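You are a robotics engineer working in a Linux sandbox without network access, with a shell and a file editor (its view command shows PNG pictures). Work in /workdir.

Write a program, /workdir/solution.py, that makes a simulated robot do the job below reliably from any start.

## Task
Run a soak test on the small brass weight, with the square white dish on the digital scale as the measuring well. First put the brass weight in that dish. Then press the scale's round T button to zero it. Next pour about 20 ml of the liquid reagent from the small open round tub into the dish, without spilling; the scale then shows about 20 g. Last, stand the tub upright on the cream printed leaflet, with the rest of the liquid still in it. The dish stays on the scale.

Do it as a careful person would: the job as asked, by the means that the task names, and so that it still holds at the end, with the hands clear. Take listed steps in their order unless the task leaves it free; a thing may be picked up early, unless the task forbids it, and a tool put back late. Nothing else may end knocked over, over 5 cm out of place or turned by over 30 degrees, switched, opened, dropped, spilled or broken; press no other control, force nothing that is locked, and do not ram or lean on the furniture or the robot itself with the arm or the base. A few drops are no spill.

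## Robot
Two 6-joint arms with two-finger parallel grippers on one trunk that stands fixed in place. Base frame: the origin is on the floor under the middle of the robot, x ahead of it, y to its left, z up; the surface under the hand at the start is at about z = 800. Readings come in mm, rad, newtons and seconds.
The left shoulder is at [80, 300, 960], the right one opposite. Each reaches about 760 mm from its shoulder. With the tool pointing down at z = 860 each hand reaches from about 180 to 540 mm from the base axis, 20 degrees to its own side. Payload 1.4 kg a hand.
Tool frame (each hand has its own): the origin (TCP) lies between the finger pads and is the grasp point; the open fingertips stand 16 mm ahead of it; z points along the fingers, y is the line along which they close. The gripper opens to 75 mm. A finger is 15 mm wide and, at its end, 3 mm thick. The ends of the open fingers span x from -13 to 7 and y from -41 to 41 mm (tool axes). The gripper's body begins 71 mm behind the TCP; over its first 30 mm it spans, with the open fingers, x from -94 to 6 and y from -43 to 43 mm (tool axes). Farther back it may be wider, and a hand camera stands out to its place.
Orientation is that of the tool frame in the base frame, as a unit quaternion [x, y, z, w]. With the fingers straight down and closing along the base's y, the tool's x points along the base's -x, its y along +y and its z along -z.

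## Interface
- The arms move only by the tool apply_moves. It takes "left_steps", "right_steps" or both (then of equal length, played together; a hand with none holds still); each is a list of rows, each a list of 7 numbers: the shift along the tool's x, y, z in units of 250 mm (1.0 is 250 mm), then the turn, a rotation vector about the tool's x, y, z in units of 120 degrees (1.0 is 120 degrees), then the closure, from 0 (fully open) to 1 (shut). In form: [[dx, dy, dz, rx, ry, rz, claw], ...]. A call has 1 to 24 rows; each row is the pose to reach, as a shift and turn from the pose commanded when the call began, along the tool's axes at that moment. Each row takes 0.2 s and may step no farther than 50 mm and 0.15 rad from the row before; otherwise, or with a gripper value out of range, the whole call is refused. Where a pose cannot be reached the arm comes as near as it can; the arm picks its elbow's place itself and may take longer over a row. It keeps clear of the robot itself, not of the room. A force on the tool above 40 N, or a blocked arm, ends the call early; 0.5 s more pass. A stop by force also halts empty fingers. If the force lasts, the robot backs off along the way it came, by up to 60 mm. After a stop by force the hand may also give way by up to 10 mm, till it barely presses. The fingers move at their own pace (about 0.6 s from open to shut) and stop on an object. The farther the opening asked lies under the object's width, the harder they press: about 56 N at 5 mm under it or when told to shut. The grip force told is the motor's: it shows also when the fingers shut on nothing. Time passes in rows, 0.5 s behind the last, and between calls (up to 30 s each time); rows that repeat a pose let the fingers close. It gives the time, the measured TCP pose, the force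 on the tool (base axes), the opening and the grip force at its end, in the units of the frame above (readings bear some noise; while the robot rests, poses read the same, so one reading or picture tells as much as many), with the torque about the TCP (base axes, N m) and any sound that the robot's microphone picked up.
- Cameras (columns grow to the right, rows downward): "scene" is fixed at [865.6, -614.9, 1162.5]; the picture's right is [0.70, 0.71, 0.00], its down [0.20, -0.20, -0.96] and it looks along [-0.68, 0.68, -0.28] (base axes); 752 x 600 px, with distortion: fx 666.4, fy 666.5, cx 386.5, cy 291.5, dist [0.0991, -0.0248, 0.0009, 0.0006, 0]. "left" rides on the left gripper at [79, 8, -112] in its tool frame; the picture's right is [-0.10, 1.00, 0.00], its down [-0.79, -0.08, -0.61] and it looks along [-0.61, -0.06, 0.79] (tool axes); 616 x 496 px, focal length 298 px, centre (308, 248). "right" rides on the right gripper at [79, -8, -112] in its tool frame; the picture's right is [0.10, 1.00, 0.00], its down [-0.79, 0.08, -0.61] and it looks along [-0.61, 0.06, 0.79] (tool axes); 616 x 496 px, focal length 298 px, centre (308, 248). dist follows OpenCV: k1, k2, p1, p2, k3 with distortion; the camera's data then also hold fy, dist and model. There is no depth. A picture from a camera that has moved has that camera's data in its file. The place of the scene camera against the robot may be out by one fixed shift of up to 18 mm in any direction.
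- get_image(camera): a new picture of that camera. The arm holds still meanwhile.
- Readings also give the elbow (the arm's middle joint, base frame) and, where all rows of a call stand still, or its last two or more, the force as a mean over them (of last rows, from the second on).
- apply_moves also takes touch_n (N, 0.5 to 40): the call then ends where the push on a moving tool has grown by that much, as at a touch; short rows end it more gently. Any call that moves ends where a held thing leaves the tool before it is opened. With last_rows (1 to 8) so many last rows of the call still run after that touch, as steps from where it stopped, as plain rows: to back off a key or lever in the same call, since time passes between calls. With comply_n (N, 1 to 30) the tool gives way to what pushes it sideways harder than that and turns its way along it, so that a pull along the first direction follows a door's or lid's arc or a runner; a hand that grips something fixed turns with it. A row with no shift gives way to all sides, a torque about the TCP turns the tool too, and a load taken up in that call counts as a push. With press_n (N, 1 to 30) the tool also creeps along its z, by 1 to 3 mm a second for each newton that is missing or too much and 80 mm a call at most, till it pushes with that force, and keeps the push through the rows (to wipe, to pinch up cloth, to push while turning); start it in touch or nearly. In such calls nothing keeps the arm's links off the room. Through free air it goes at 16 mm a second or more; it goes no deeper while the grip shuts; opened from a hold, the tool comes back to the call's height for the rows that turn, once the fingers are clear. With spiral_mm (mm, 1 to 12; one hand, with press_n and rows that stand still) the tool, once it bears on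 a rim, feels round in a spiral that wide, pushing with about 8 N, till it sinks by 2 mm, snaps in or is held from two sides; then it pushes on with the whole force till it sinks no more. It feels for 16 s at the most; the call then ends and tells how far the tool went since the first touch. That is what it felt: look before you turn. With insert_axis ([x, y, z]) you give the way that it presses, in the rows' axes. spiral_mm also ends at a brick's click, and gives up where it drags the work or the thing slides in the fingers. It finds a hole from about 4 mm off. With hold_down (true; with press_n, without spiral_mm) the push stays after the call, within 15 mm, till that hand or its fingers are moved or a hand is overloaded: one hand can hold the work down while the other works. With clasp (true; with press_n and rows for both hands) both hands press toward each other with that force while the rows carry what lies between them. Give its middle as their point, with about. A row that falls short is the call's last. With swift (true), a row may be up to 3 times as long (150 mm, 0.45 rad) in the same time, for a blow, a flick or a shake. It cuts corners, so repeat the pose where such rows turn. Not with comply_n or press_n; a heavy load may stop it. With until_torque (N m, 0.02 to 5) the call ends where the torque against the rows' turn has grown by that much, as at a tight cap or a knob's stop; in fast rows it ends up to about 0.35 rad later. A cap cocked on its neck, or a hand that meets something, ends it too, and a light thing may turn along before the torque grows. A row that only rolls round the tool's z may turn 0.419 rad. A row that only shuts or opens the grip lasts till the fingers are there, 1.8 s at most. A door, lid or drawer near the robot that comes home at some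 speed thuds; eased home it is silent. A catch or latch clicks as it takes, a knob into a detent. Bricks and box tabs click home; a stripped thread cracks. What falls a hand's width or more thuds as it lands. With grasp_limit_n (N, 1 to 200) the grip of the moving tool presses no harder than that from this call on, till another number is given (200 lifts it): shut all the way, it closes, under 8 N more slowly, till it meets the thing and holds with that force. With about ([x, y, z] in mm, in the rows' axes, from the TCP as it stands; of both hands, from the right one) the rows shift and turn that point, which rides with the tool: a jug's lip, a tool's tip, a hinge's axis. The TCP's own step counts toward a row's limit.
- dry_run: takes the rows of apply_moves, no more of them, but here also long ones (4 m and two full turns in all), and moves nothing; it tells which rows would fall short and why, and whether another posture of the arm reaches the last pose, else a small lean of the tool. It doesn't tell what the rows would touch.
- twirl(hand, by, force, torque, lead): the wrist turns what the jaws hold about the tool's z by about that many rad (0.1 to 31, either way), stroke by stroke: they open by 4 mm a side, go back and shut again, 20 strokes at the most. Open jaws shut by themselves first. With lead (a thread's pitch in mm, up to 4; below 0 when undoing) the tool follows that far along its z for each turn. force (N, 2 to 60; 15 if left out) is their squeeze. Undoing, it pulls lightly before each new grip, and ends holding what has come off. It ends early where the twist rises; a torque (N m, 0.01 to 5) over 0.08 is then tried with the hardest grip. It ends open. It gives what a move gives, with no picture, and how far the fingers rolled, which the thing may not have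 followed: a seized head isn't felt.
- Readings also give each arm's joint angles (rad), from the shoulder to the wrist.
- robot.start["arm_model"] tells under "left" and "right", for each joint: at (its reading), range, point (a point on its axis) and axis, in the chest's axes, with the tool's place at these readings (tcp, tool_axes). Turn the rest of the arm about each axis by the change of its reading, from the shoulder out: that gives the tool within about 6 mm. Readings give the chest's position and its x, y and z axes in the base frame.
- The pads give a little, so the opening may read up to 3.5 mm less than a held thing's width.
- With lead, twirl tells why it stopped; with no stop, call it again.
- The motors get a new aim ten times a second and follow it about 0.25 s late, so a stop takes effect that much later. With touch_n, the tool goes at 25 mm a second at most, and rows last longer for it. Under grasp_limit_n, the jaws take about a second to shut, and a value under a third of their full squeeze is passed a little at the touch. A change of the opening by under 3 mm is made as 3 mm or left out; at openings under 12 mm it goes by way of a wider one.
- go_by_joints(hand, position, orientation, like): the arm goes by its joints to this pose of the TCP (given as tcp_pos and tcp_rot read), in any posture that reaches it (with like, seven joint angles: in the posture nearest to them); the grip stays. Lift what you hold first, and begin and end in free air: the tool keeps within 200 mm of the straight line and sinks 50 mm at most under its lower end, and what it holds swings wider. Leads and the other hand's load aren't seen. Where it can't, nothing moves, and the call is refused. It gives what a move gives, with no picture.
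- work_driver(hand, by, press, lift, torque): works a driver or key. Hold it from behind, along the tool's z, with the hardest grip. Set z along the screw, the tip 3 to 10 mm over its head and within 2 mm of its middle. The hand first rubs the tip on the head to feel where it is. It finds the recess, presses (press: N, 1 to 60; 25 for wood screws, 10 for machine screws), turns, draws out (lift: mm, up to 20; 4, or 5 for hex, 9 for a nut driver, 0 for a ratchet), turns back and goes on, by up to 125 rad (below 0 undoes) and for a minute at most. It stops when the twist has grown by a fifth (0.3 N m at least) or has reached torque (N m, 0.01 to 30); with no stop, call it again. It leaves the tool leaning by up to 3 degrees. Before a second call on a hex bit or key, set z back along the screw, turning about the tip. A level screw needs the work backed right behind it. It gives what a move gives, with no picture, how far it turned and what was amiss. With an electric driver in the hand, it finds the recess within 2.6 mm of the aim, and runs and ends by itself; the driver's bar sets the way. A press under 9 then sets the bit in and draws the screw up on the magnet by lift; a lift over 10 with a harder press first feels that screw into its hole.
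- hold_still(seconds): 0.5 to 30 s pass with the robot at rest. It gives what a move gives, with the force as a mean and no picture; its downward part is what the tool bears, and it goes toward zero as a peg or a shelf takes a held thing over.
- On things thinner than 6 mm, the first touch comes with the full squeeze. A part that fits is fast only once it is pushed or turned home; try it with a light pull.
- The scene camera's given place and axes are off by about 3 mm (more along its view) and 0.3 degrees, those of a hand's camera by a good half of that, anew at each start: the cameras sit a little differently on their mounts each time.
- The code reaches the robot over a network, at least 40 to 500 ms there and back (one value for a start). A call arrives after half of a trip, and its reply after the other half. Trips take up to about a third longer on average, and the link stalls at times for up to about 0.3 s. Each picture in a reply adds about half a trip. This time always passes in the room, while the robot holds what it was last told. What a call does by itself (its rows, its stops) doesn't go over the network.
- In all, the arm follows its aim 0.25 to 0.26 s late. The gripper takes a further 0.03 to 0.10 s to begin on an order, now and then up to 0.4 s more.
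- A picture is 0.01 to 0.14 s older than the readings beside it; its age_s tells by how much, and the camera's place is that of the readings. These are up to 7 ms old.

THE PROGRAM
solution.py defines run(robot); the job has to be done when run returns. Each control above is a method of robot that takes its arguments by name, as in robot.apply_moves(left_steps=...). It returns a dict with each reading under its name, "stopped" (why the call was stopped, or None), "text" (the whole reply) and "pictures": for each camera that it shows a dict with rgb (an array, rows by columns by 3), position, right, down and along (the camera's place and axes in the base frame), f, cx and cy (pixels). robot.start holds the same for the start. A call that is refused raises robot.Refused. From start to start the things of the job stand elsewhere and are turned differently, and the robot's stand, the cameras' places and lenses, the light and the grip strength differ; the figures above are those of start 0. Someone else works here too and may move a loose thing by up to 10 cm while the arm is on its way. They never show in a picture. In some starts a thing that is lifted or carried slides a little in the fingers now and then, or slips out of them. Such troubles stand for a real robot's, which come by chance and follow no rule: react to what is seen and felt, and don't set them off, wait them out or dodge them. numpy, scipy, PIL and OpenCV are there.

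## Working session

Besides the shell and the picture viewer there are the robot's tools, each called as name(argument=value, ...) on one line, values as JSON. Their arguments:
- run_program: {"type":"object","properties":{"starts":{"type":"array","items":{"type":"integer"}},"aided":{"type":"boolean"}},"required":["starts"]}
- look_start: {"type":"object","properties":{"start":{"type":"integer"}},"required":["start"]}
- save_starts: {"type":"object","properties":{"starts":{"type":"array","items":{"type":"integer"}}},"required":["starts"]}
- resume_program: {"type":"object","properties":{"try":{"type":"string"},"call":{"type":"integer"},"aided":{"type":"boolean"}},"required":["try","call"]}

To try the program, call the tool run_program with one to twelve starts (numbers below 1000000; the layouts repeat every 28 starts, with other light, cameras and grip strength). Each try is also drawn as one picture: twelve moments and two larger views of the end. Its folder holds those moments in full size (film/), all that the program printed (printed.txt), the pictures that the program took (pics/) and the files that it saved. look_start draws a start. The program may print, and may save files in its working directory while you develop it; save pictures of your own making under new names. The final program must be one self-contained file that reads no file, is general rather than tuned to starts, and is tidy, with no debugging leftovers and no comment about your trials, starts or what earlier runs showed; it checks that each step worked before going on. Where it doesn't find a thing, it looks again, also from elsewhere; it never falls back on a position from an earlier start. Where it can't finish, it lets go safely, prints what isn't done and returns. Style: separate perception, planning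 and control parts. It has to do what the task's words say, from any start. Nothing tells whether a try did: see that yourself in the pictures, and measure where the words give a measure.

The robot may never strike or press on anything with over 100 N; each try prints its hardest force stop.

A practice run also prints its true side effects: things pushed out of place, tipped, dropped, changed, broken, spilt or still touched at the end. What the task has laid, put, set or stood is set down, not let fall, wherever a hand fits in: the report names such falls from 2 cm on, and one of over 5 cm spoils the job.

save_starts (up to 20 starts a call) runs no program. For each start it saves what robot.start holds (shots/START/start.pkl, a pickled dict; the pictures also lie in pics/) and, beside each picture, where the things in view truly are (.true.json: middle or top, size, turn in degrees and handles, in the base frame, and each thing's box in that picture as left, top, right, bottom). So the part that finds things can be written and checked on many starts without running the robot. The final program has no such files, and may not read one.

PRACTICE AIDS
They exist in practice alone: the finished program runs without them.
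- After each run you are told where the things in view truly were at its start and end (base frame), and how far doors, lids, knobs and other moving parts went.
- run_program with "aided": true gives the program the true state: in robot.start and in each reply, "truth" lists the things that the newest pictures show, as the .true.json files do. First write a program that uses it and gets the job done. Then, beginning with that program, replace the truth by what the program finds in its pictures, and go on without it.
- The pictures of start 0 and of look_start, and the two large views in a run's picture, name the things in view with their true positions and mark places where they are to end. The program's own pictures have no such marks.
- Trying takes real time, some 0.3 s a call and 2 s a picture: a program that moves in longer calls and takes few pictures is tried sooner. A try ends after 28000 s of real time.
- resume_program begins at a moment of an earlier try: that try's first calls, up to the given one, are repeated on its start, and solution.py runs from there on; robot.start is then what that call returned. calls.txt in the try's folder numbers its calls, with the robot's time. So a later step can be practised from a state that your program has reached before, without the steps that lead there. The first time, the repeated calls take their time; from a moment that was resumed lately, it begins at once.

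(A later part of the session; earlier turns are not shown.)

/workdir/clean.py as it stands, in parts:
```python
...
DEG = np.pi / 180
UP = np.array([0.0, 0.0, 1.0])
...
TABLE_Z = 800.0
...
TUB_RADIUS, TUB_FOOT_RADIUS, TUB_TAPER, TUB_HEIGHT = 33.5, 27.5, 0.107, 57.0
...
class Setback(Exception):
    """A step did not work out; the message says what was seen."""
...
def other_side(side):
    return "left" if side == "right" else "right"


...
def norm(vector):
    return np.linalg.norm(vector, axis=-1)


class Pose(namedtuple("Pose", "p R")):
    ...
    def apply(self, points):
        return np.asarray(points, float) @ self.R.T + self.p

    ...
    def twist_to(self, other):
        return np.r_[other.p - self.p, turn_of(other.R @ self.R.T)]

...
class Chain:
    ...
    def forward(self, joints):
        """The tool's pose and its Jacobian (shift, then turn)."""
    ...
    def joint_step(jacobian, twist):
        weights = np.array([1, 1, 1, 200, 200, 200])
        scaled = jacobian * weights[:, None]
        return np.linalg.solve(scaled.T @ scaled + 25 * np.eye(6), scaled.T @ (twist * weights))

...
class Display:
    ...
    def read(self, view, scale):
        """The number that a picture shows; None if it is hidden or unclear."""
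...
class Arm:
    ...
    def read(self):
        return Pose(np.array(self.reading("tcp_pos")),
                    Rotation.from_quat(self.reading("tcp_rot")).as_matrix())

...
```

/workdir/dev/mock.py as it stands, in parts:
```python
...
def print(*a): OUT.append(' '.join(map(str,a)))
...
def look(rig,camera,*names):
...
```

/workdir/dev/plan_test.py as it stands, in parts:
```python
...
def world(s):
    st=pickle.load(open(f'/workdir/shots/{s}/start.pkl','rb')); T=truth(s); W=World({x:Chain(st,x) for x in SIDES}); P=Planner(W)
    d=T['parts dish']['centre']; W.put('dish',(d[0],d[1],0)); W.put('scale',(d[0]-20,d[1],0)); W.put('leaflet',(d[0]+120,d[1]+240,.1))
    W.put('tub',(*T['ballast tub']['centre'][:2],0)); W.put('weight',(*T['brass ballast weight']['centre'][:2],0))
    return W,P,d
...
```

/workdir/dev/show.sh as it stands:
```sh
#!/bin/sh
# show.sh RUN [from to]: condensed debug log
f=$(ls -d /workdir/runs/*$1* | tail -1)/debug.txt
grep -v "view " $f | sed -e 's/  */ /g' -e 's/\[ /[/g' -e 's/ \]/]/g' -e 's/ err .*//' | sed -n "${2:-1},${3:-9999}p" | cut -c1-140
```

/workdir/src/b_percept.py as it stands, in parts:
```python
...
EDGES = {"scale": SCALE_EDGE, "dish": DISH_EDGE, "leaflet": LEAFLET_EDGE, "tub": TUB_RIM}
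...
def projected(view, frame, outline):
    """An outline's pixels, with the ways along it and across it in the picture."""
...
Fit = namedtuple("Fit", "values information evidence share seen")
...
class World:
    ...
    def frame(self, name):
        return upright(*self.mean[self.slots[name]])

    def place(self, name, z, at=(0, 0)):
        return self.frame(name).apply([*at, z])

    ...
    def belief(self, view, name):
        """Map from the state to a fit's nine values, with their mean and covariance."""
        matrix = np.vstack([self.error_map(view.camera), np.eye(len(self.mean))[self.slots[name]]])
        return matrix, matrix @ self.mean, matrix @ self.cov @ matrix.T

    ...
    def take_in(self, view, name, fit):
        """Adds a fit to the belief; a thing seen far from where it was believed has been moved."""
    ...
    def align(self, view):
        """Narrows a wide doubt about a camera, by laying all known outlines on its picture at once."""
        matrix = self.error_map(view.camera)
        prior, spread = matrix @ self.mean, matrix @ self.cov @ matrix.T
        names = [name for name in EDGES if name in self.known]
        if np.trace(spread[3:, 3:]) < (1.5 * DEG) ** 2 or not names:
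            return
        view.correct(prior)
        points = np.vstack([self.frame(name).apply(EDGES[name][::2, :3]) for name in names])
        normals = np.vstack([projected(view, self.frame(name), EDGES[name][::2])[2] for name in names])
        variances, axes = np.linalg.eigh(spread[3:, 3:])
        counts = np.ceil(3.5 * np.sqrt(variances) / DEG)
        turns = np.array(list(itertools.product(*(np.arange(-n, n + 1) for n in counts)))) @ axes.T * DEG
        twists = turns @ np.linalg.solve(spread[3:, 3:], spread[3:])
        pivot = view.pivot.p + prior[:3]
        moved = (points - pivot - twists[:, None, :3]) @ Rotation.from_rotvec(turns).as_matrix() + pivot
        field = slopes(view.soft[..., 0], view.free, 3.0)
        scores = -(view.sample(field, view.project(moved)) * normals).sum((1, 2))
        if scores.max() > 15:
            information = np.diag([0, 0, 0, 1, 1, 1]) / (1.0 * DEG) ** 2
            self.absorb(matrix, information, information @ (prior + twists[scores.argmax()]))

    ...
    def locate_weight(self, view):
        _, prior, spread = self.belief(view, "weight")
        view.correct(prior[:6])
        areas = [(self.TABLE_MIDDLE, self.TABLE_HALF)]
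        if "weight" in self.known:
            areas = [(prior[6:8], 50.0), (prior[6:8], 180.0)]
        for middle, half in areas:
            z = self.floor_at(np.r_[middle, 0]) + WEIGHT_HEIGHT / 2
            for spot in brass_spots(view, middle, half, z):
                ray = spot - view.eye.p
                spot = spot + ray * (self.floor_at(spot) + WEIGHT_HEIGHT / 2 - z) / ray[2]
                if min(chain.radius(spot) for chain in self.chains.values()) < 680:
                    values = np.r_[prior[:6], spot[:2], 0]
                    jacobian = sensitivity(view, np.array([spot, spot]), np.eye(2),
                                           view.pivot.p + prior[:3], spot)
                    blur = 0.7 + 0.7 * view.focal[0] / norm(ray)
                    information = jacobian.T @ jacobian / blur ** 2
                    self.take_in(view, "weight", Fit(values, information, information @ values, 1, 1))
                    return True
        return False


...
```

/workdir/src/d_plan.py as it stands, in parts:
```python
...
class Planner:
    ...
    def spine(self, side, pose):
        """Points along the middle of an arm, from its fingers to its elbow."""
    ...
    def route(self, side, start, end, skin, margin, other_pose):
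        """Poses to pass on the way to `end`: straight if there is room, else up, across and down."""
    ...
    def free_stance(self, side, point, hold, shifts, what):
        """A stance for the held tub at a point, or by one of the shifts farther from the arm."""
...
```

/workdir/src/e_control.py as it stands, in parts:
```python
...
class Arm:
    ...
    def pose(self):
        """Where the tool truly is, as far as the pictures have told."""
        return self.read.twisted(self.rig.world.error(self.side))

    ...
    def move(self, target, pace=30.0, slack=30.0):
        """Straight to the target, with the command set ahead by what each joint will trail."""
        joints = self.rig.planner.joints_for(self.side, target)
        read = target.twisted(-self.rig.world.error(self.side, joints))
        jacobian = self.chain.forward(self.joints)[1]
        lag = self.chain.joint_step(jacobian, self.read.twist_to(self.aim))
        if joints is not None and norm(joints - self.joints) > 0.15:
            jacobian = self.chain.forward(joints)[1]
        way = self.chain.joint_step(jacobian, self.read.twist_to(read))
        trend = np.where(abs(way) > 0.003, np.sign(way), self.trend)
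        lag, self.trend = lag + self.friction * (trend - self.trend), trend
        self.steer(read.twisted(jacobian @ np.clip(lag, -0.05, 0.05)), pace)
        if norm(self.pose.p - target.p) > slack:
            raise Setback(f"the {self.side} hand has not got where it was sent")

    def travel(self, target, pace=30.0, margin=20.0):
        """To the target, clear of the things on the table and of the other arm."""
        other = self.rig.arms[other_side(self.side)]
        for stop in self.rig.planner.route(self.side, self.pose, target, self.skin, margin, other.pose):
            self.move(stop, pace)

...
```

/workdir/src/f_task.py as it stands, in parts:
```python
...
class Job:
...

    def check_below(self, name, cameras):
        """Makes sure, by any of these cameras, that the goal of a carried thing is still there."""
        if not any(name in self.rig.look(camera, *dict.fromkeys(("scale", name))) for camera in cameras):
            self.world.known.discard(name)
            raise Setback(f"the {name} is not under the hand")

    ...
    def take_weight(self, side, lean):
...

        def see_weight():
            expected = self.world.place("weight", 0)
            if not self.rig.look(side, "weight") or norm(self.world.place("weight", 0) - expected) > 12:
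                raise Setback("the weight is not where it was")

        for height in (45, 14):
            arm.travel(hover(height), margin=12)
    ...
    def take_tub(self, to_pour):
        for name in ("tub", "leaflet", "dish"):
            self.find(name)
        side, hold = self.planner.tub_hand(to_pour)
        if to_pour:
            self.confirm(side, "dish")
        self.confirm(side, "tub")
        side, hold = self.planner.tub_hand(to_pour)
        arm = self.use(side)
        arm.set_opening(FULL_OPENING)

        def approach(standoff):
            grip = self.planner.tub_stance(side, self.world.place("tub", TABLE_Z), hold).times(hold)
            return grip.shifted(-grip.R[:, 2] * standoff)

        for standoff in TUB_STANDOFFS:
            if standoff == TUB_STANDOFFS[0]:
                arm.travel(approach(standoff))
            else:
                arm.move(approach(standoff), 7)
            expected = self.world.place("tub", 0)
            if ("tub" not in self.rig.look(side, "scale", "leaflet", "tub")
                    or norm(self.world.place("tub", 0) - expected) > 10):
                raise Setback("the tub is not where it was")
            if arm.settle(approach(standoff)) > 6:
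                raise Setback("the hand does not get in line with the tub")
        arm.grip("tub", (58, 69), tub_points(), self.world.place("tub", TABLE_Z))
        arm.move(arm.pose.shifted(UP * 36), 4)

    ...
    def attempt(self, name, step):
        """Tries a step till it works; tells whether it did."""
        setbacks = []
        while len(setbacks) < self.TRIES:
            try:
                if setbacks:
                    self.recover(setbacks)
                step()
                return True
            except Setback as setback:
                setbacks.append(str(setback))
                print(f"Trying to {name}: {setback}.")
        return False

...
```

View /workdir/runs/018_start214/film.png

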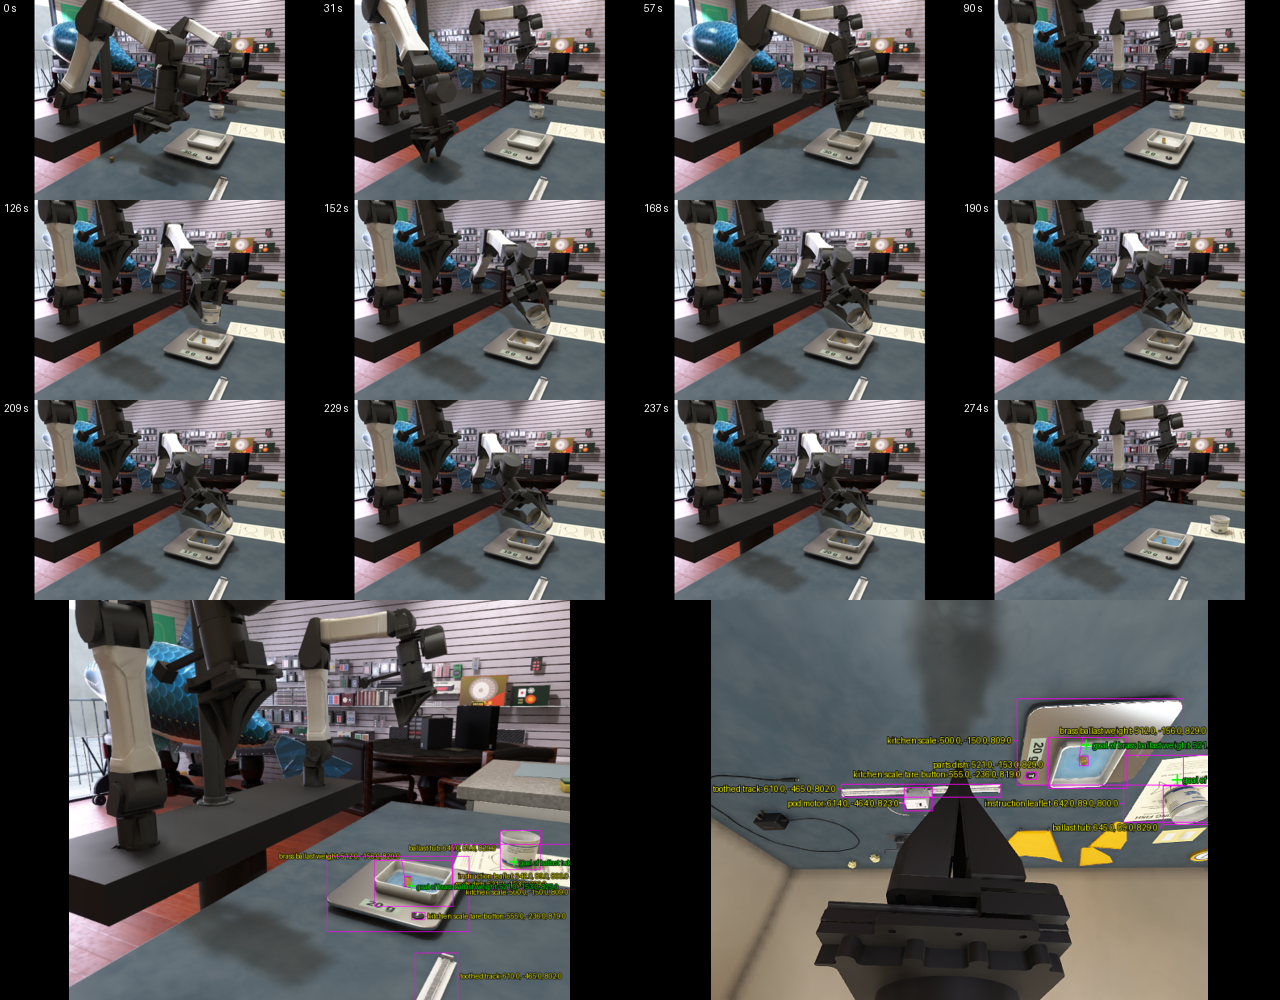

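```bash
cd /workdir && dev/show.sh 018_start214 | grep -v "TEXT chest" | sed -n 14,100p
```

```text
 saw left scale 0.97/0.81 [489.1 -149.4]
 saw left dish 1.00/1.00 [509.2 -149.8]
 saw left leaflet 1.00/0.94 [630.4 88.9]
 saw left tub 0.90/1.00 [450.7 171.1]
18.3 move left [306.2 343.3 1050.] left [1. -1. 0.6] [-0.2 -0.4 -0.3] w 75.0 q3 1.57 F [-0.6, -1.5, 1.0]
20.7 move right [449.2 -161.6 994.9] left [-2.6 2.9 -0.4] [-0.1 0.2 0.2] w 75.0 q3 1.38 F [-4.2, -2.3, -1.3]
 saw right scale 0.97/0.72 [488.9 -150.2]
 saw right dish 0.94/1.00 [508.6 -150.4]
 saw right leaflet 1.00/0.80 [628.7 87.6]
 saw right tub 0.87/0.68 [448.5 169.7]
24.2 move right [301.2 -350.8 930.4] left [0.8 -0.9 -0.5] [-0.1 -0.1 -0.4] w 75.0 q3 2.14 F [3.0, -1.4, 1.3]
 saw right scale 0.98/0.30 [486.2 -149.1]
 saw right dish 1.00/0.72 [505.8 -149.]
 saw right leaflet 1.00/0.37 [626.7 89.4]
 saw right weight 1.00/1.00 [296.4 -358.]
 weight hand right 14.999999999999998
27.8 move right [291.9 -356.9 861.6] left [-1.8 -1.6 -0.7] [-0.1 -0. -0.2] w 39.9 q3 2.42 F [-0.5, 0.2, 1.3]
 saw right weight 1.00/1.00 [296.6 -358.3]
29.6 move right [292.1 -357.2 830.6] left [2.1 0.9 -0.8] [-0.1 -0.1 -0.1] w 39.9 q3 2.50 F [0.2, 0.3, 2.1]
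 saw right weight 1.00/1.00 [296.7 -358.3]
31.2 move right [292.2 -357.2 826.6] left [0.1 -0.2 0.6] [-0. -0.2 -0.1] w 39.9 q3 2.50 F [0.1, -0.3, 1.2]
33.4 move right [292.1 -357. 808.5] left [-1. 0.5 -9.9] [0. 0.1 -0.1] w 39.9 q3 2.52 F [-3.7, 0.3, 16.7]
 lower [9.5 8.] left 1.9 [-0.5, -0.3, 7.8]
36.1 move right [293.6 -357. 821.4] left [-2.5 0.4 2.1] [0.4 0.5 0.3] w 39.9 q3 2.51 F [0.5, 0.1, -0.5]
 saw right weight 1.00/1.00 [296.6 -357.8]
37.9 move right [292.1 -356.7 826.6] left [1.2 -0.7 2.2] [-0.1 -0.3 0.] w 39.9 q3 2.51 F [0.7, -0.4, -3.5]
39.0 move right [292.1 -356.7 826.6] left [0.4 -0. -0.9] [-0.2 0.1 -0.2] w 39.9 q3 2.50 F [0.5, 0.3, -2.9]
41.8 move right [291.7 -356.7 808.6] left [-1.3 0.7 -9.2] [0.2 0.5 0.] w 39.9 q3 2.53 F [-2.3, 2.1, 14.6]
 lower [11. 8.] left 1.2 [1.0, 1.1, 7.3]
44.8 move right [293.4 -357.2 821.1] left [0.8 -1.3 1.7] [-0.1 -0.2 -0.1] w 39.9 q3 2.52 F [3.0, -0.9, -2.2]
 saw right weight 1.00/1.00 [296.6 -357.6]
 grip 9.4 30.0
50.6 move right [293. -356.3 841.1] left [0.3 -0.2 1.9] [-0. -0.5 0.1] w 9.4 q3 2.47 F [2.1, -0.7, -3.5]
52.0 move right [292.7 -356.1 859.2] left [0.7 -0.3 0.2] [-0.1 0. -0.] w 9.4 q3 2.42 F [1.6, -0.3, -2.8]
57.2 move right [493.7 -152.8 877.6] left [-1.3 2.2 -1.4] [0.1 0.3 0.5] w 9.4 q3 1.37 F [-5.0, -2.1, -1.1]
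 saw right scale 1.00/0.72 [485.5 -148.4]
 saw right dish 0.92/0.80 [505.5 -148.4]
58.7 move right [493.4 -152.5 877.6] left [0.7 -0.2 -0.3] [0.1 -0. 0.1] w 9.4 q3 1.36 F [-5.1, -2.2, 0.0]
60.8 move right [493.4 -152.5 849.6] left [-1.4 -1.4 0.2] [-0.1 -0.1 -0.1] w 9.4 q3 1.42 F [0.8, 0.1, 1.6]
63.2 move right [494.8 -151.1 830.1] left [-1.4 -0.4 -9.1] [-0.2 0.3 0.1] w 9.4 q3 1.44 F [2.1, 0.1, 7.5]
 lower [9.3] left -0.9 [0.4, -0.4, 3.8]
67.8 move right [484.7 -154.1 883.5] left [1.5 0.8 6.9] [0.1 -0.8 -0.3] w 23.5 q3 1.42 F [1.8, 0.6, -2.1]
69.2 move right [482.9 -147.2 929.4] left [1.6 1.3 1.5] [0.1 -0.3 0.2] w 23.5 q3 1.45 F [7.3, 2.2, -0.5]
 saw right scale 1.00/0.64 [485.3 -148.4]
 saw right dish 0.95/1.00 [506.4 -151.5]
 saw right leaflet 1.00/0.70 [626. 89.7]
 saw right weight 1.00/1.00 [499.3 -153.8]
73.5 move right [424.7 -161.6 994.9] left [-2. -1.2 -1.7] [-0.4 0.6 0.1] w 0.0 q3 1.51 F [5.7, 1.7, 2.5]
 saw right scale 0.99/0.78 [485.4 -148.5]
 saw right dish 1.00/1.00 [506.5 -151.6]
 saw right leaflet 1.00/0.87 [626. 89.6]
 saw right tub 0.82/1.00 [445.9 172.3]
76.7 move right [538.8 -235. 882.2] left [-2.7 1. -5.8] [-0.2 0.9 -0.2] w 0.0 q3 1.15 F [-4.7, -0.6, -0.8]
 saw right scale 1.00/0.49 [485.4 -148.9]
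 saw right dish 0.93/0.88 [506.7 -151.9]
78.6 move right [538.9 -235.3 851.2] left [3.4 0.1 1.] [-0.3 -0.7 -0.4] w 0.0 q3 1.24 F [-1.6, 0.2, 1.4]
 saw right scale 0.93/0.48 [485.5 -148.8]
 saw right dish 0.97/0.79 [506.7 -151.9]
80.5 move right [538.9 -235.2 849.2] left [-1.6 -0.5 -0.8] [0.2 0.2 0.1] w 0.0 q3 1.23 F [-5.7, -1.7, -1.0]
83.6 move right [540.5 -234.7 822.2] left [-2.8 -0.9 -12.9] [-0. 0.7 -0.] w 0.0 q3 1.26 F [5.2, 0.7, 8.0]
 lower [12.8 15.] left -2.1 [4.0, 0.7, 4.3]
86.3 move right [542.9 -233.7 876.4] left [3.5 -0.4 7.] [0.3 -1.6 0.2] w 0.0 q3 1.16 F [-6.3, -1.8, -3.2]
89.7 move right [306.2 -343.5 1050.] left [0.2 1.7 -1.8] [0.5 1. -0.2] w 0.0 q3 1.63 F [-0.7, -0.1, -2.7]
 saw scene scale 0.85/0.94 [485.5 -148.8]
 read 0 0.96 0.89
 pour (array([506.8, -144.9, 865.]), -29.999999999999996, -62.0)
95.1 move left [436.8 -92.5 981.5] left [2.4 2.7 -4.5] [0.5 0.3 0.] w 75.0 q3 0.65 F [5.2, -5.4, 3.9]
 saw left scale 0.87/0.76 [484.8 -149.8]
 saw left dish 0.99/1.00 [505.6 -152.9]
99.1 move left [427.5 168.7 929.4] left [-0.4 -0.2 3.2] [0. -0.3 -0.] w 75.0 q3 1.67 F [3.5, -1.9, 0.9]
 saw left dish 1.00/0.97 [505.6 -152.6]
 saw left leaflet 0.99/0.71 [625.2 89.1]
 saw left tub 0.99/1.00 [445.3 171.8]
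 pour (array([506. , -145.4, 865.]), -29.999999999999996, -62.0)
103.7 move left [376.1 194.8 878.4] left [-1.1 -0.8 -3.1] [-0.1 0.1 -0.1] w 75.0 q3 2.67 F [2.8, -1.4, -0.3]
 saw left scale 0.80/0.36 [486.2 -149.8]
 saw left leaflet 1.00/0.46 [626.8 88.7]
 saw left tub 0.98/1.00 [446.9 171.4]
105.6 move left [377.6 194.4 878.4] left [0.8 -0.2 1.8] [-0.3 -0.5 0.1] w 75.0 q3 2.69 F [-0.1, -0.3, 2.1]
107.8 move left [404.8 185.4 858.4] left [0.1 -0.9 1.] [-0.1 -0.1 0.2] w 75.0 q3 2.62 F [-5.1, 2.2, 1.7]
 saw left leaflet 1.00/0.45 [627. 88.6]
 saw left tub 0.93/1.00 [446.8 171.3]
111.1 move left [443.6 172.4 829.7] left [-0.2 1.6 -0.6] [0.3 0.2 -0.1] w 75.0 q3 2.49 F [-2.6, 0.6, 1.6]
 saw left tub 0.98/0.90 [446.7 171.2]
 grip 63.6 22.3
117.5 move left [445.2 171.1 867.] left [7.4 -2.1 8.] [-0.6 -1.7 -0.] w 63.6 q3 2.46 F [-0.3, -0.3, -3.7]
 hold [-1.4 -2.9 30.5] [-0.2 0.1 0.2] 0.97
```

```bash
cd /workdir/runs && grep -H "Trying" 01*/printed.txt | sed 's/printed.txt://' | sort | uniq -c | sort -k2 | cut -c1-170 | head -50; for r in $(grep -l "slipped out" */debug.txt); do echo == $r; grep -v "view \|TEXT chest" $r | grep -B7 -m1 "slipped out" | sed -e 's/  */ /g' -e 's/ err .*//' | cut -c1-170; done
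```

```text
      2 010_start115/Trying to pour 20 g into the dish: the display cannot be read.
      1 010_start118/Trying to pour 20 g into the dish: the left hand was stopped in row 14 (left hand): the held thing left the tool; the commanded pose is now the measu
      1 010_start118/Trying to pour 20 g into the dish: the left hand was stopped in row 5 (left hand): the held thing left the tool; the commanded pose is now the measur
      2 010_start118/Trying to pour 20 g into the dish: the tub has left the fingers.
      2 010_start118/Trying to put the weight in the dish: the fingers met something above the table.
      5 010_start129/Trying to pour 20 g into the dish: the display cannot be read.
      1 010_start129/Trying to put the weight in the dish: the weight is not under the hand.
      5 010_start132/Trying to pour 20 g into the dish: the display cannot be read.
      8 011_start129/Trying to stand the tub on the leaflet: the leaflet is out of reach.
      1 011_start132/Trying to clear the hands: the left hand has not got where it was sent.
      1 011_start132/Trying to pour 20 g into the dish: the display cannot be followed.
      7 011_start132/Trying to pour 20 g into the dish: the display cannot be read.
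      2 012_start129/Trying to stand the tub on the leaflet: the leaflet is out of reach.
      1 012_start132/Trying to pour 20 g into the dish: the display cannot be followed.
      4 012_start132/Trying to pour 20 g into the dish: the tub has slid too far in the fingers to pour from.
      1 012_start132/Trying to pour 20 g into the dish: the tub has slipped out of the fingers.
      1 013_start200/Trying to pour 20 g into the dish: the display cannot be followed.
     12 013_start201/Trying to clear the hands: the right hand has not got where it was sent.
     12 013_start201/Trying to put the weight in the dish: the right hand has not got where it was sent.
      1 013_start202/Trying to pour 20 g into the dish: the display cannot be followed.
      1 013_start203/Trying to pour 20 g into the dish: the display cannot be followed.
     12 013_start204/Trying to zero the scale: the right camera does not find the scale.
     12 013_start205/Trying to put the weight in the dish: the right camera does not find the dish.
     12 014_start201/Trying to clear the hands: the right hand has not got where it was sent.
     12 014_start201/Trying to put the weight in the dish: the right hand has not got where it was sent.
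      1 017_start201/Trying to put the weight in the dish: the weight is not where it was.
      1 017_start204/Trying to pour 20 g into the dish: the display cannot be followed.
      3 017_start205/Trying to pour 20 g into the dish: the left camera does not find the tub.
      1 017_start210/Trying to put the weight in the dish: the weight is not where it was.
      1 018_start213/Trying to put the weight in the dish: the weight is not where it was.
      1 018_start218/Trying to put the weight in the dish: the weight is not where it was.
== 012_start132/debug.txt
 grip 64.1 21.8
112.6 move left [ 274.1 -119.4 869.6] left [ 3. -5. 10.1] [-1.8 -0.9 0. ] w 64.8 q3 2.18 F [0.0, -0.7, -2.6]
 hold [ 0.3 0.2 56.9] [1.3 0.8 0.3] 0.89
PRINT Trying to pour 20 g into the dish: the tub has slid too far in the fingers to pour from.
 hold [-0.4 0.4 57.2] [1.3 0.3 0.3] 0.93
PRINT Trying to pour 20 g into the dish: the tub has slid too far in the fingers to pour from.
 STOP stopped in row 5 (left hand): the held thing left the tool; the commanded pose is now the measured one
PRINT Trying to pour 20 g into the dish: the tub has slipped out of the fingers.
```

```bash
cd /workdir && awk 'length>100 {print FILENAME": "FNR": "length}' src/[a-f]*.py | wc -l; python3 - <<'EOF'
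import ast,re,collections
src=open('/workdir/clean.py').read()
t=ast.parse(src)
defs=[]
for n in ast.walk(t):
    if isinstance(n,(ast.FunctionDef,ast.ClassDef)): defs.append(n.name)
    if isinstance(n,ast.Name) and isinstance(n.ctx,ast.Store): defs.append(n.id)
    if isinstance(n,ast.Attribute) and isinstance(n.ctx,ast.Store): defs.append(n.attr)
    if isinstance(n,ast.arg): defs.append(n.arg)
c=collections.Counter(re.findall(r'[A-Za-z_]\w*',src))
print([d for d in set(defs) if c[d]<2])
for f in ast.walk(t):
    if isinstance(f,ast.FunctionDef):
        loads={n.id for n in ast.walk(f) if isinstance(n,ast.Name) and isinstance(n.ctx,ast.Load)}
        stores={n.id for n in ast.walk(f) if isinstance(n,ast.Name) and isinstance(n.ctx,ast.Store)}|{a.arg for a in f.args.args}
        u=stores-loads-{'_','self'}
        if u: print(f.name,u)
EOF
```

```text
26
[]
outline_guesses {'score'}
locate_weight {'spread'}
```

```bash
cd /workdir && awk 'length>100 {print FILENAME":"FNR": "$0}' src/[a-f]*.py
```

```text
src/b_percept.py:108:             parts.append([np.r_[out * radius + UP * (TABLE_Z + height), UP + TUB_TAPER * out, out, 0]])
src/b_percept.py:262:         labels = cv2.connectedComponents((warmth > warmth[y, x] - 0.55 * height).astype(np.uint8))[1]
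src/b_percept.py:305:         self.mean, self.cov, self.known = np.zeros(len(self.first_cov)), self.first_cov.copy(), set()
src/b_percept.py:338:         """Takes in a touch: the tool's point at `arm` from the TCP was believed this much too high."""
src/b_percept.py:389:         surprise = gap @ fit.information @ np.linalg.solve(np.eye(9) + spread @ fit.information, gap)
src/b_percept.py:407:         """Narrows a wide doubt about a camera, by laying all known outlines on its picture at once."""
src/b_percept.py:415:         normals = np.vstack([projected(view, self.frame(name), EDGES[name][::2])[2] for name in names])
src/b_percept.py:418:         turns = np.array(list(itertools.product(*(np.arange(-n, n + 1) for n in counts)))) @ axes.T * DEG
src/b_percept.py:421:         moved = (points - pivot - twists[:, None, :3]) @ Rotation.from_rotvec(turns).as_matrix() + pivot
src/b_percept.py:492:                     self.take_in(view, "weight", Fit(values, information, information @ values, 1, 1))
src/c_display.py:16:                   (5.7, 7.6), (8.3, 7.1), (10.2, 4.3), (9.1, 1.7), (6, 1), (3.3, 1.8), (2.2, 3.3)]]),
src/c_display.py:46:             lines = [np.round((stroke + origin) * fine + 1.5).astype(np.int32) for stroke in strokes]
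src/c_display.py:66:         windows = (cv2.getStructuringElement(cv2.MORPH_ELLIPSE, (19, 19)), np.ones((1, 31), np.uint8))
src/c_display.py:67:         ink = np.maximum(*(cv2.morphologyEx(patch, cv2.MORPH_BLACKHAT, window) for window in windows))
src/d_plan.py:109:         return norm(self.spine(side, pose)[:, None] - self.spine(other_side(side), other_pose)).min()
src/d_plan.py:112:         """Poses to pass on the way to `end`: straight if there is room, else up, across and down."""
src/d_plan.py:290:         """The hand and the hold for the tub; if possible one that reaches all with some to spare."""
src/d_plan.py:292:         uses = [[self.leaflet_stance, self.pour], [self.pour]] if to_pour else [[self.leaflet_stance]]
src/e_control.py:101:         for stop in self.rig.planner.route(self.side, self.pose, target, self.skin, margin, other.pose):
src/e_control.py:105:         """Works off what a move has left over, sideways above all; gives the distance that remains."""
src/e_control.py:112:             short = self.chain.joint_step(self.chain.forward(self.joints)[1], self.pose.twist_to(target))
src/f_task.py:83:         if not any(name in self.rig.look(camera, *dict.fromkeys(("scale", name))) for camera in cameras):
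src/f_task.py:88:         """Cameras that may see the scale, in turn: the scene's, and this hand's from several places.
src/f_task.py:131:             if not self.rig.look(side, "weight") or norm(self.world.place("weight", 0) - expected) > 12:
src/f_task.py:250:         lookouts = partial(self.lookouts, other_side(arm.side), [pose_at(tilt) for tilt in (0, 0.7, 1.1)])
src/f_task.py:341:                 home = self.planner.free_stance(arm.side, home.p, hold, (0, 20, -20, 40), "its place")
```

```bash
cd /workdir && cp -r src /tmp/src_018 && python3 - <<'EOF'
def sub(path, old, new):
    s=open('src/'+path).read(); assert s.count(old)==1,(path,old,s.count(old))
    open('src/'+path,'w').write(s.replace(old,new))
b='b_percept.py'
sub(b,"""            parts.append([np.r_[out * radius + UP * (TABLE_Z + height), UP + TUB_TAPER * out, out, 0]])
""","""            point = out * radius + UP * (TABLE_Z + height)
            parts.append([np.r_[point, UP + TUB_TAPER * out, out, 0]])
""")
sub(b,"""        labels = cv2.connectedComponents((warmth > warmth[y, x] - 0.55 * height).astype(np.uint8))[1]
""","""        warm = warmth > warmth[y, x] - 0.55 * height
        labels = cv2.connectedComponents(warm.astype(np.uint8))[1]
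""")
sub(b,"""        self.mean, self.cov, self.known = np.zeros(len(self.first_cov)), self.first_cov.copy(), set()
""","""        self.mean, self.cov = np.zeros(len(self.first_cov)), self.first_cov.copy()
        self.known = set()
""")
sub(b,'''"""Takes in a touch: the tool's point at `arm` from the TCP was believed this much too high."""''',
      '''"""Takes in a touch: the point at `arm` from the TCP was believed this much too high."""''')
sub(b,"""        surprise = gap @ fit.information @ np.linalg.solve(np.eye(9) + spread @ fit.information, gap)
""","""        damping = np.eye(9) + spread @ fit.information
        surprise = gap @ fit.information @ np.linalg.solve(damping, gap)
""")
sub(b,'''"""Narrows a wide doubt about a camera, by laying all known outlines on its picture at once."""''',
      '''"""Narrows a wide doubt about a camera, by laying all known outlines on its picture."""''')
sub(b,"""        points = np.vstack([self.frame(name).apply(EDGES[name][::2, :3]) for name in names])
        normals = np.vstack([projected(view, self.frame(name), EDGES[name][::2])[2] for name in names])
""","""        outlines = [(self.frame(name), EDGES[name][::2]) for name in names]
        points = np.vstack([frame.apply(edge[:, :3]) for frame, edge in outlines])
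        normals = np.vstack([projected(view, frame, edge)[2] for frame, edge in outlines])
""")
sub(b,"""        turns = np.array(list(itertools.product(*(np.arange(-n, n + 1) for n in counts)))) @ axes.T * DEG
""","""        grid = list(itertools.product(*(np.arange(-n, n + 1) for n in counts)))
        turns = np.array(grid) @ axes.T * DEG
""")
sub(b,"""        moved = (points - pivot - twists[:, None, :3]) @ Rotation.from_rotvec(turns).as_matrix() + pivot
""","""        spins = Rotation.from_rotvec(turns).as_matrix()
        moved = (points - pivot - twists[:, None, :3]) @ spins + pivot
""")
sub(b,"""                    self.take_in(view, "weight", Fit(values, information, information @ values, 1, 1))
""","""                    fit = Fit(values, information, information @ values, share=1, seen=1)
                    self.take_in(view, "weight", fit)
""")
sub(b,"""        _, prior, spread = self.belief(view, "weight")
""","""        prior = self.belief(view, "weight")[1]
""")
c='c_display.py'
sub(c,"""                  (5.7, 7.6), (8.3, 7.1), (10.2, 4.3), (9.1, 1.7), (6, 1), (3.3, 1.8), (2.2, 3.3)]]),
""","""                  (5.7, 7.6), (8.3, 7.1), (10.2, 4.3), (9.1, 1.7), (6, 1), (3.3, 1.8),
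                  (2.2, 3.3)]]),
""")
sub(c,"""            lines = [np.round((stroke + origin) * fine + 1.5).astype(np.int32) for stroke in strokes]
""","""            lines = [np.round((line + origin) * fine + 1.5).astype(np.int32) for line in strokes]
""")
sub(c,"""        windows = (cv2.getStructuringElement(cv2.MORPH_ELLIPSE, (19, 19)), np.ones((1, 31), np.uint8))
        ink = np.maximum(*(cv2.morphologyEx(patch, cv2.MORPH_BLACKHAT, window) for window in windows))
""","""        disc = cv2.getStructuringElement(cv2.MORPH_ELLIPSE, (19, 19))
        ink = np.maximum(cv2.morphologyEx(patch, cv2.MORPH_BLACKHAT, disc),
                         cv2.morphologyEx(patch, cv2.MORPH_BLACKHAT, np.ones((1, 31), np.uint8)))
""")
d='d_plan.py'
sub(d,"""        return norm(self.spine(side, pose)[:, None] - self.spine(other_side(side), other_pose)).min()
""","""        other = self.spine(other_side(side), other_pose)
        return norm(self.spine(side, pose)[:, None] - other).min()
""")
sub(d,'''"""Poses to pass on the way to `end`: straight if there is room, else up, across and down."""''',
      '''"""Poses to pass on the way to `end`: straight if there is room, else over the top."""''')
sub(d,'''"""The hand and the hold for the tub; if possible one that reaches all with some to spare."""''',
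      '''"""The hand and the hold for the tub, if possible with reach to spare for all its uses."""''')
sub(d,"""        uses = [[self.leaflet_stance, self.pour], [self.pour]] if to_pour else [[self.leaflet_stance]]
""","""        stand, pour = self.leaflet_stance, self.pour
        uses = [[stand, pour], [pour]] if to_pour else [[stand]]
""")
e='e_control.py'
sub(e,"""        other = self.rig.arms[other_side(self.side)]
        for stop in self.rig.planner.route(self.side, self.pose, target, self.skin, margin, other.pose):
""","""        other = self.rig.arms[other_side(self.side)].pose
        for stop in self.rig.planner.route(self.side, self.pose, target, self.skin, margin, other):
""")
sub(e,'''"""Works off what a move has left over, sideways above all; gives the distance that remains."""''',
      '''"""Works off what a move has left over, sideways above all; gives what remains."""''')
sub(e,"""            short = self.chain.joint_step(self.chain.forward(self.joints)[1], self.pose.twist_to(target))
""","""            jacobian = self.chain.forward(self.joints)[1]
            short = self.chain.joint_step(jacobian, self.pose.twist_to(target))
""")
f='f_task.py'
sub(f,"""        if not any(name in self.rig.look(camera, *dict.fromkeys(("scale", name))) for camera in cameras):
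""","""        if not any(name in self.rig.look(camera, "scale", name) for camera in cameras):
""")
sub(f,'''"""Cameras that may see the scale, in turn: the scene's, and this hand's from several places.''',
      '''"""Cameras that may see the scale, in turn: the scene's, and this hand's from a few places.''')
sub(f,"""            expected = self.world.place("weight", 0)
            if not self.rig.look(side, "weight") or norm(self.world.place("weight", 0) - expected) > 12:
                raise Setback("the weight is not where it was")

""","""            self.check_unmoved(side, "weight", 12)

""")
sub(f,"""        def see_weight():
            self.check_unmoved(side, "weight", 12)

""","")
s=open('src/'+f).read().replace("see_weight()",'self.check_unmoved(side, "weight", 12)'); open('src/'+f,'w').write(s)
sub(f,"""            expected = self.world.place("tub", 0)
            if ("tub" not in self.rig.look(side, "scale", "leaflet", "tub")
                    or norm(self.world.place("tub", 0) - expected) > 10):
                raise Setback("the tub is not where it was")
""","""            self.check_unmoved(side, "tub", 10, landmarks=("scale", "leaflet"))
""")
sub(f,"""    def check_below(self, name, cameras):
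""","""    def check_unmoved(self, side, name, leeway, landmarks=()):
        \"\"\"Makes sure, by a hand's camera, that the thing it is coming for is still there.\"\"\"
        expected = self.world.place(name, 0)
        seen = self.rig.look(side, *landmarks, name)
        if name not in seen or norm(self.world.place(name, 0) - expected) > leeway:
            raise Setback(f"the {name} is not where it was")

    def check_below(self, name, cameras):
""")
sub(f,"""        lookouts = partial(self.lookouts, other_side(arm.side), [pose_at(tilt) for tilt in (0, 0.7, 1.1)])
""","""        pouring = [pose_at(tilt) for tilt in (0, 40 * DEG, 63 * DEG)]
        lookouts = partial(self.lookouts, other_side(arm.side), pouring)
""")
sub(f,"""                home = self.planner.free_stance(arm.side, home.p, hold, (0, 20, -20, 40), "its place")
""","""                shifts = (0, 20, -20, 40)
                home = self.planner.free_stance(arm.side, home.p, hold, shifts, "the tub's place")
""")
sub(f,"""            except Setback as setback:
                setbacks.append""","""            except (Setback, np.linalg.LinAlgError, cv2.error) as setback:
                setbacks.append""")
EOF
./build.sh && awk 'length>100 {print FILENAME":"FNR": "$0}' src/[a-f]*.py; cd dev && timeout 400 python3 mock.py 300 312 2>&1 | tail -20; sed -n 120,155p ../src/f_task.py
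```

```text
            if shown is not None:
                return shown, camera
        raise Setback("the display cannot be read")

    # -- the weight

    def weight_in_dish(self):
        return self.world.floor_at(self.world.place("weight", 0)) == DISH_FLOOR

    def take_weight(self, side, lean):
        arm = self.use(side)
        arm.set_opening(WEIGHT_OPENING)

        def hover(height):
            return self.planner.weight_pick(side, lean).shifted(UP * height)

        for height in (45, 14):
            arm.travel(hover(height), margin=12)
            self.check_unmoved(side, "weight", 12)
        floor = self.world.floor_at(self.world.place("weight", 0))
        for _ in range(3):
            arm.settle(hover(10))
            left = arm.lower_onto(lowest_gap(arm.pose.apply(arm.skin), floor), 8)
            if left > 9:
                raise Setback("the fingers met something above the table")
            self.world.felt(side, arm.pose.R @ FINGERTIP, left)
            arm.move(arm.pose.shifted(UP * 3), 3)  # so that the tips will not scrape the dish
            self.check_unmoved(side, "weight", 12)
            if norm((self.world.place("weight", 0) - arm.pose.apply(WEIGHT_GRIP))[:2]) < 3.5:
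                break
        else:
            raise Setback("the fingers do not come down round the weight")
        arm.grip("weight", (6, 17), weight_points(), self.world.place("weight", floor))
        arm.move(arm.pose.shifted(UP * 22), 6)

    def weight_step(self):
```

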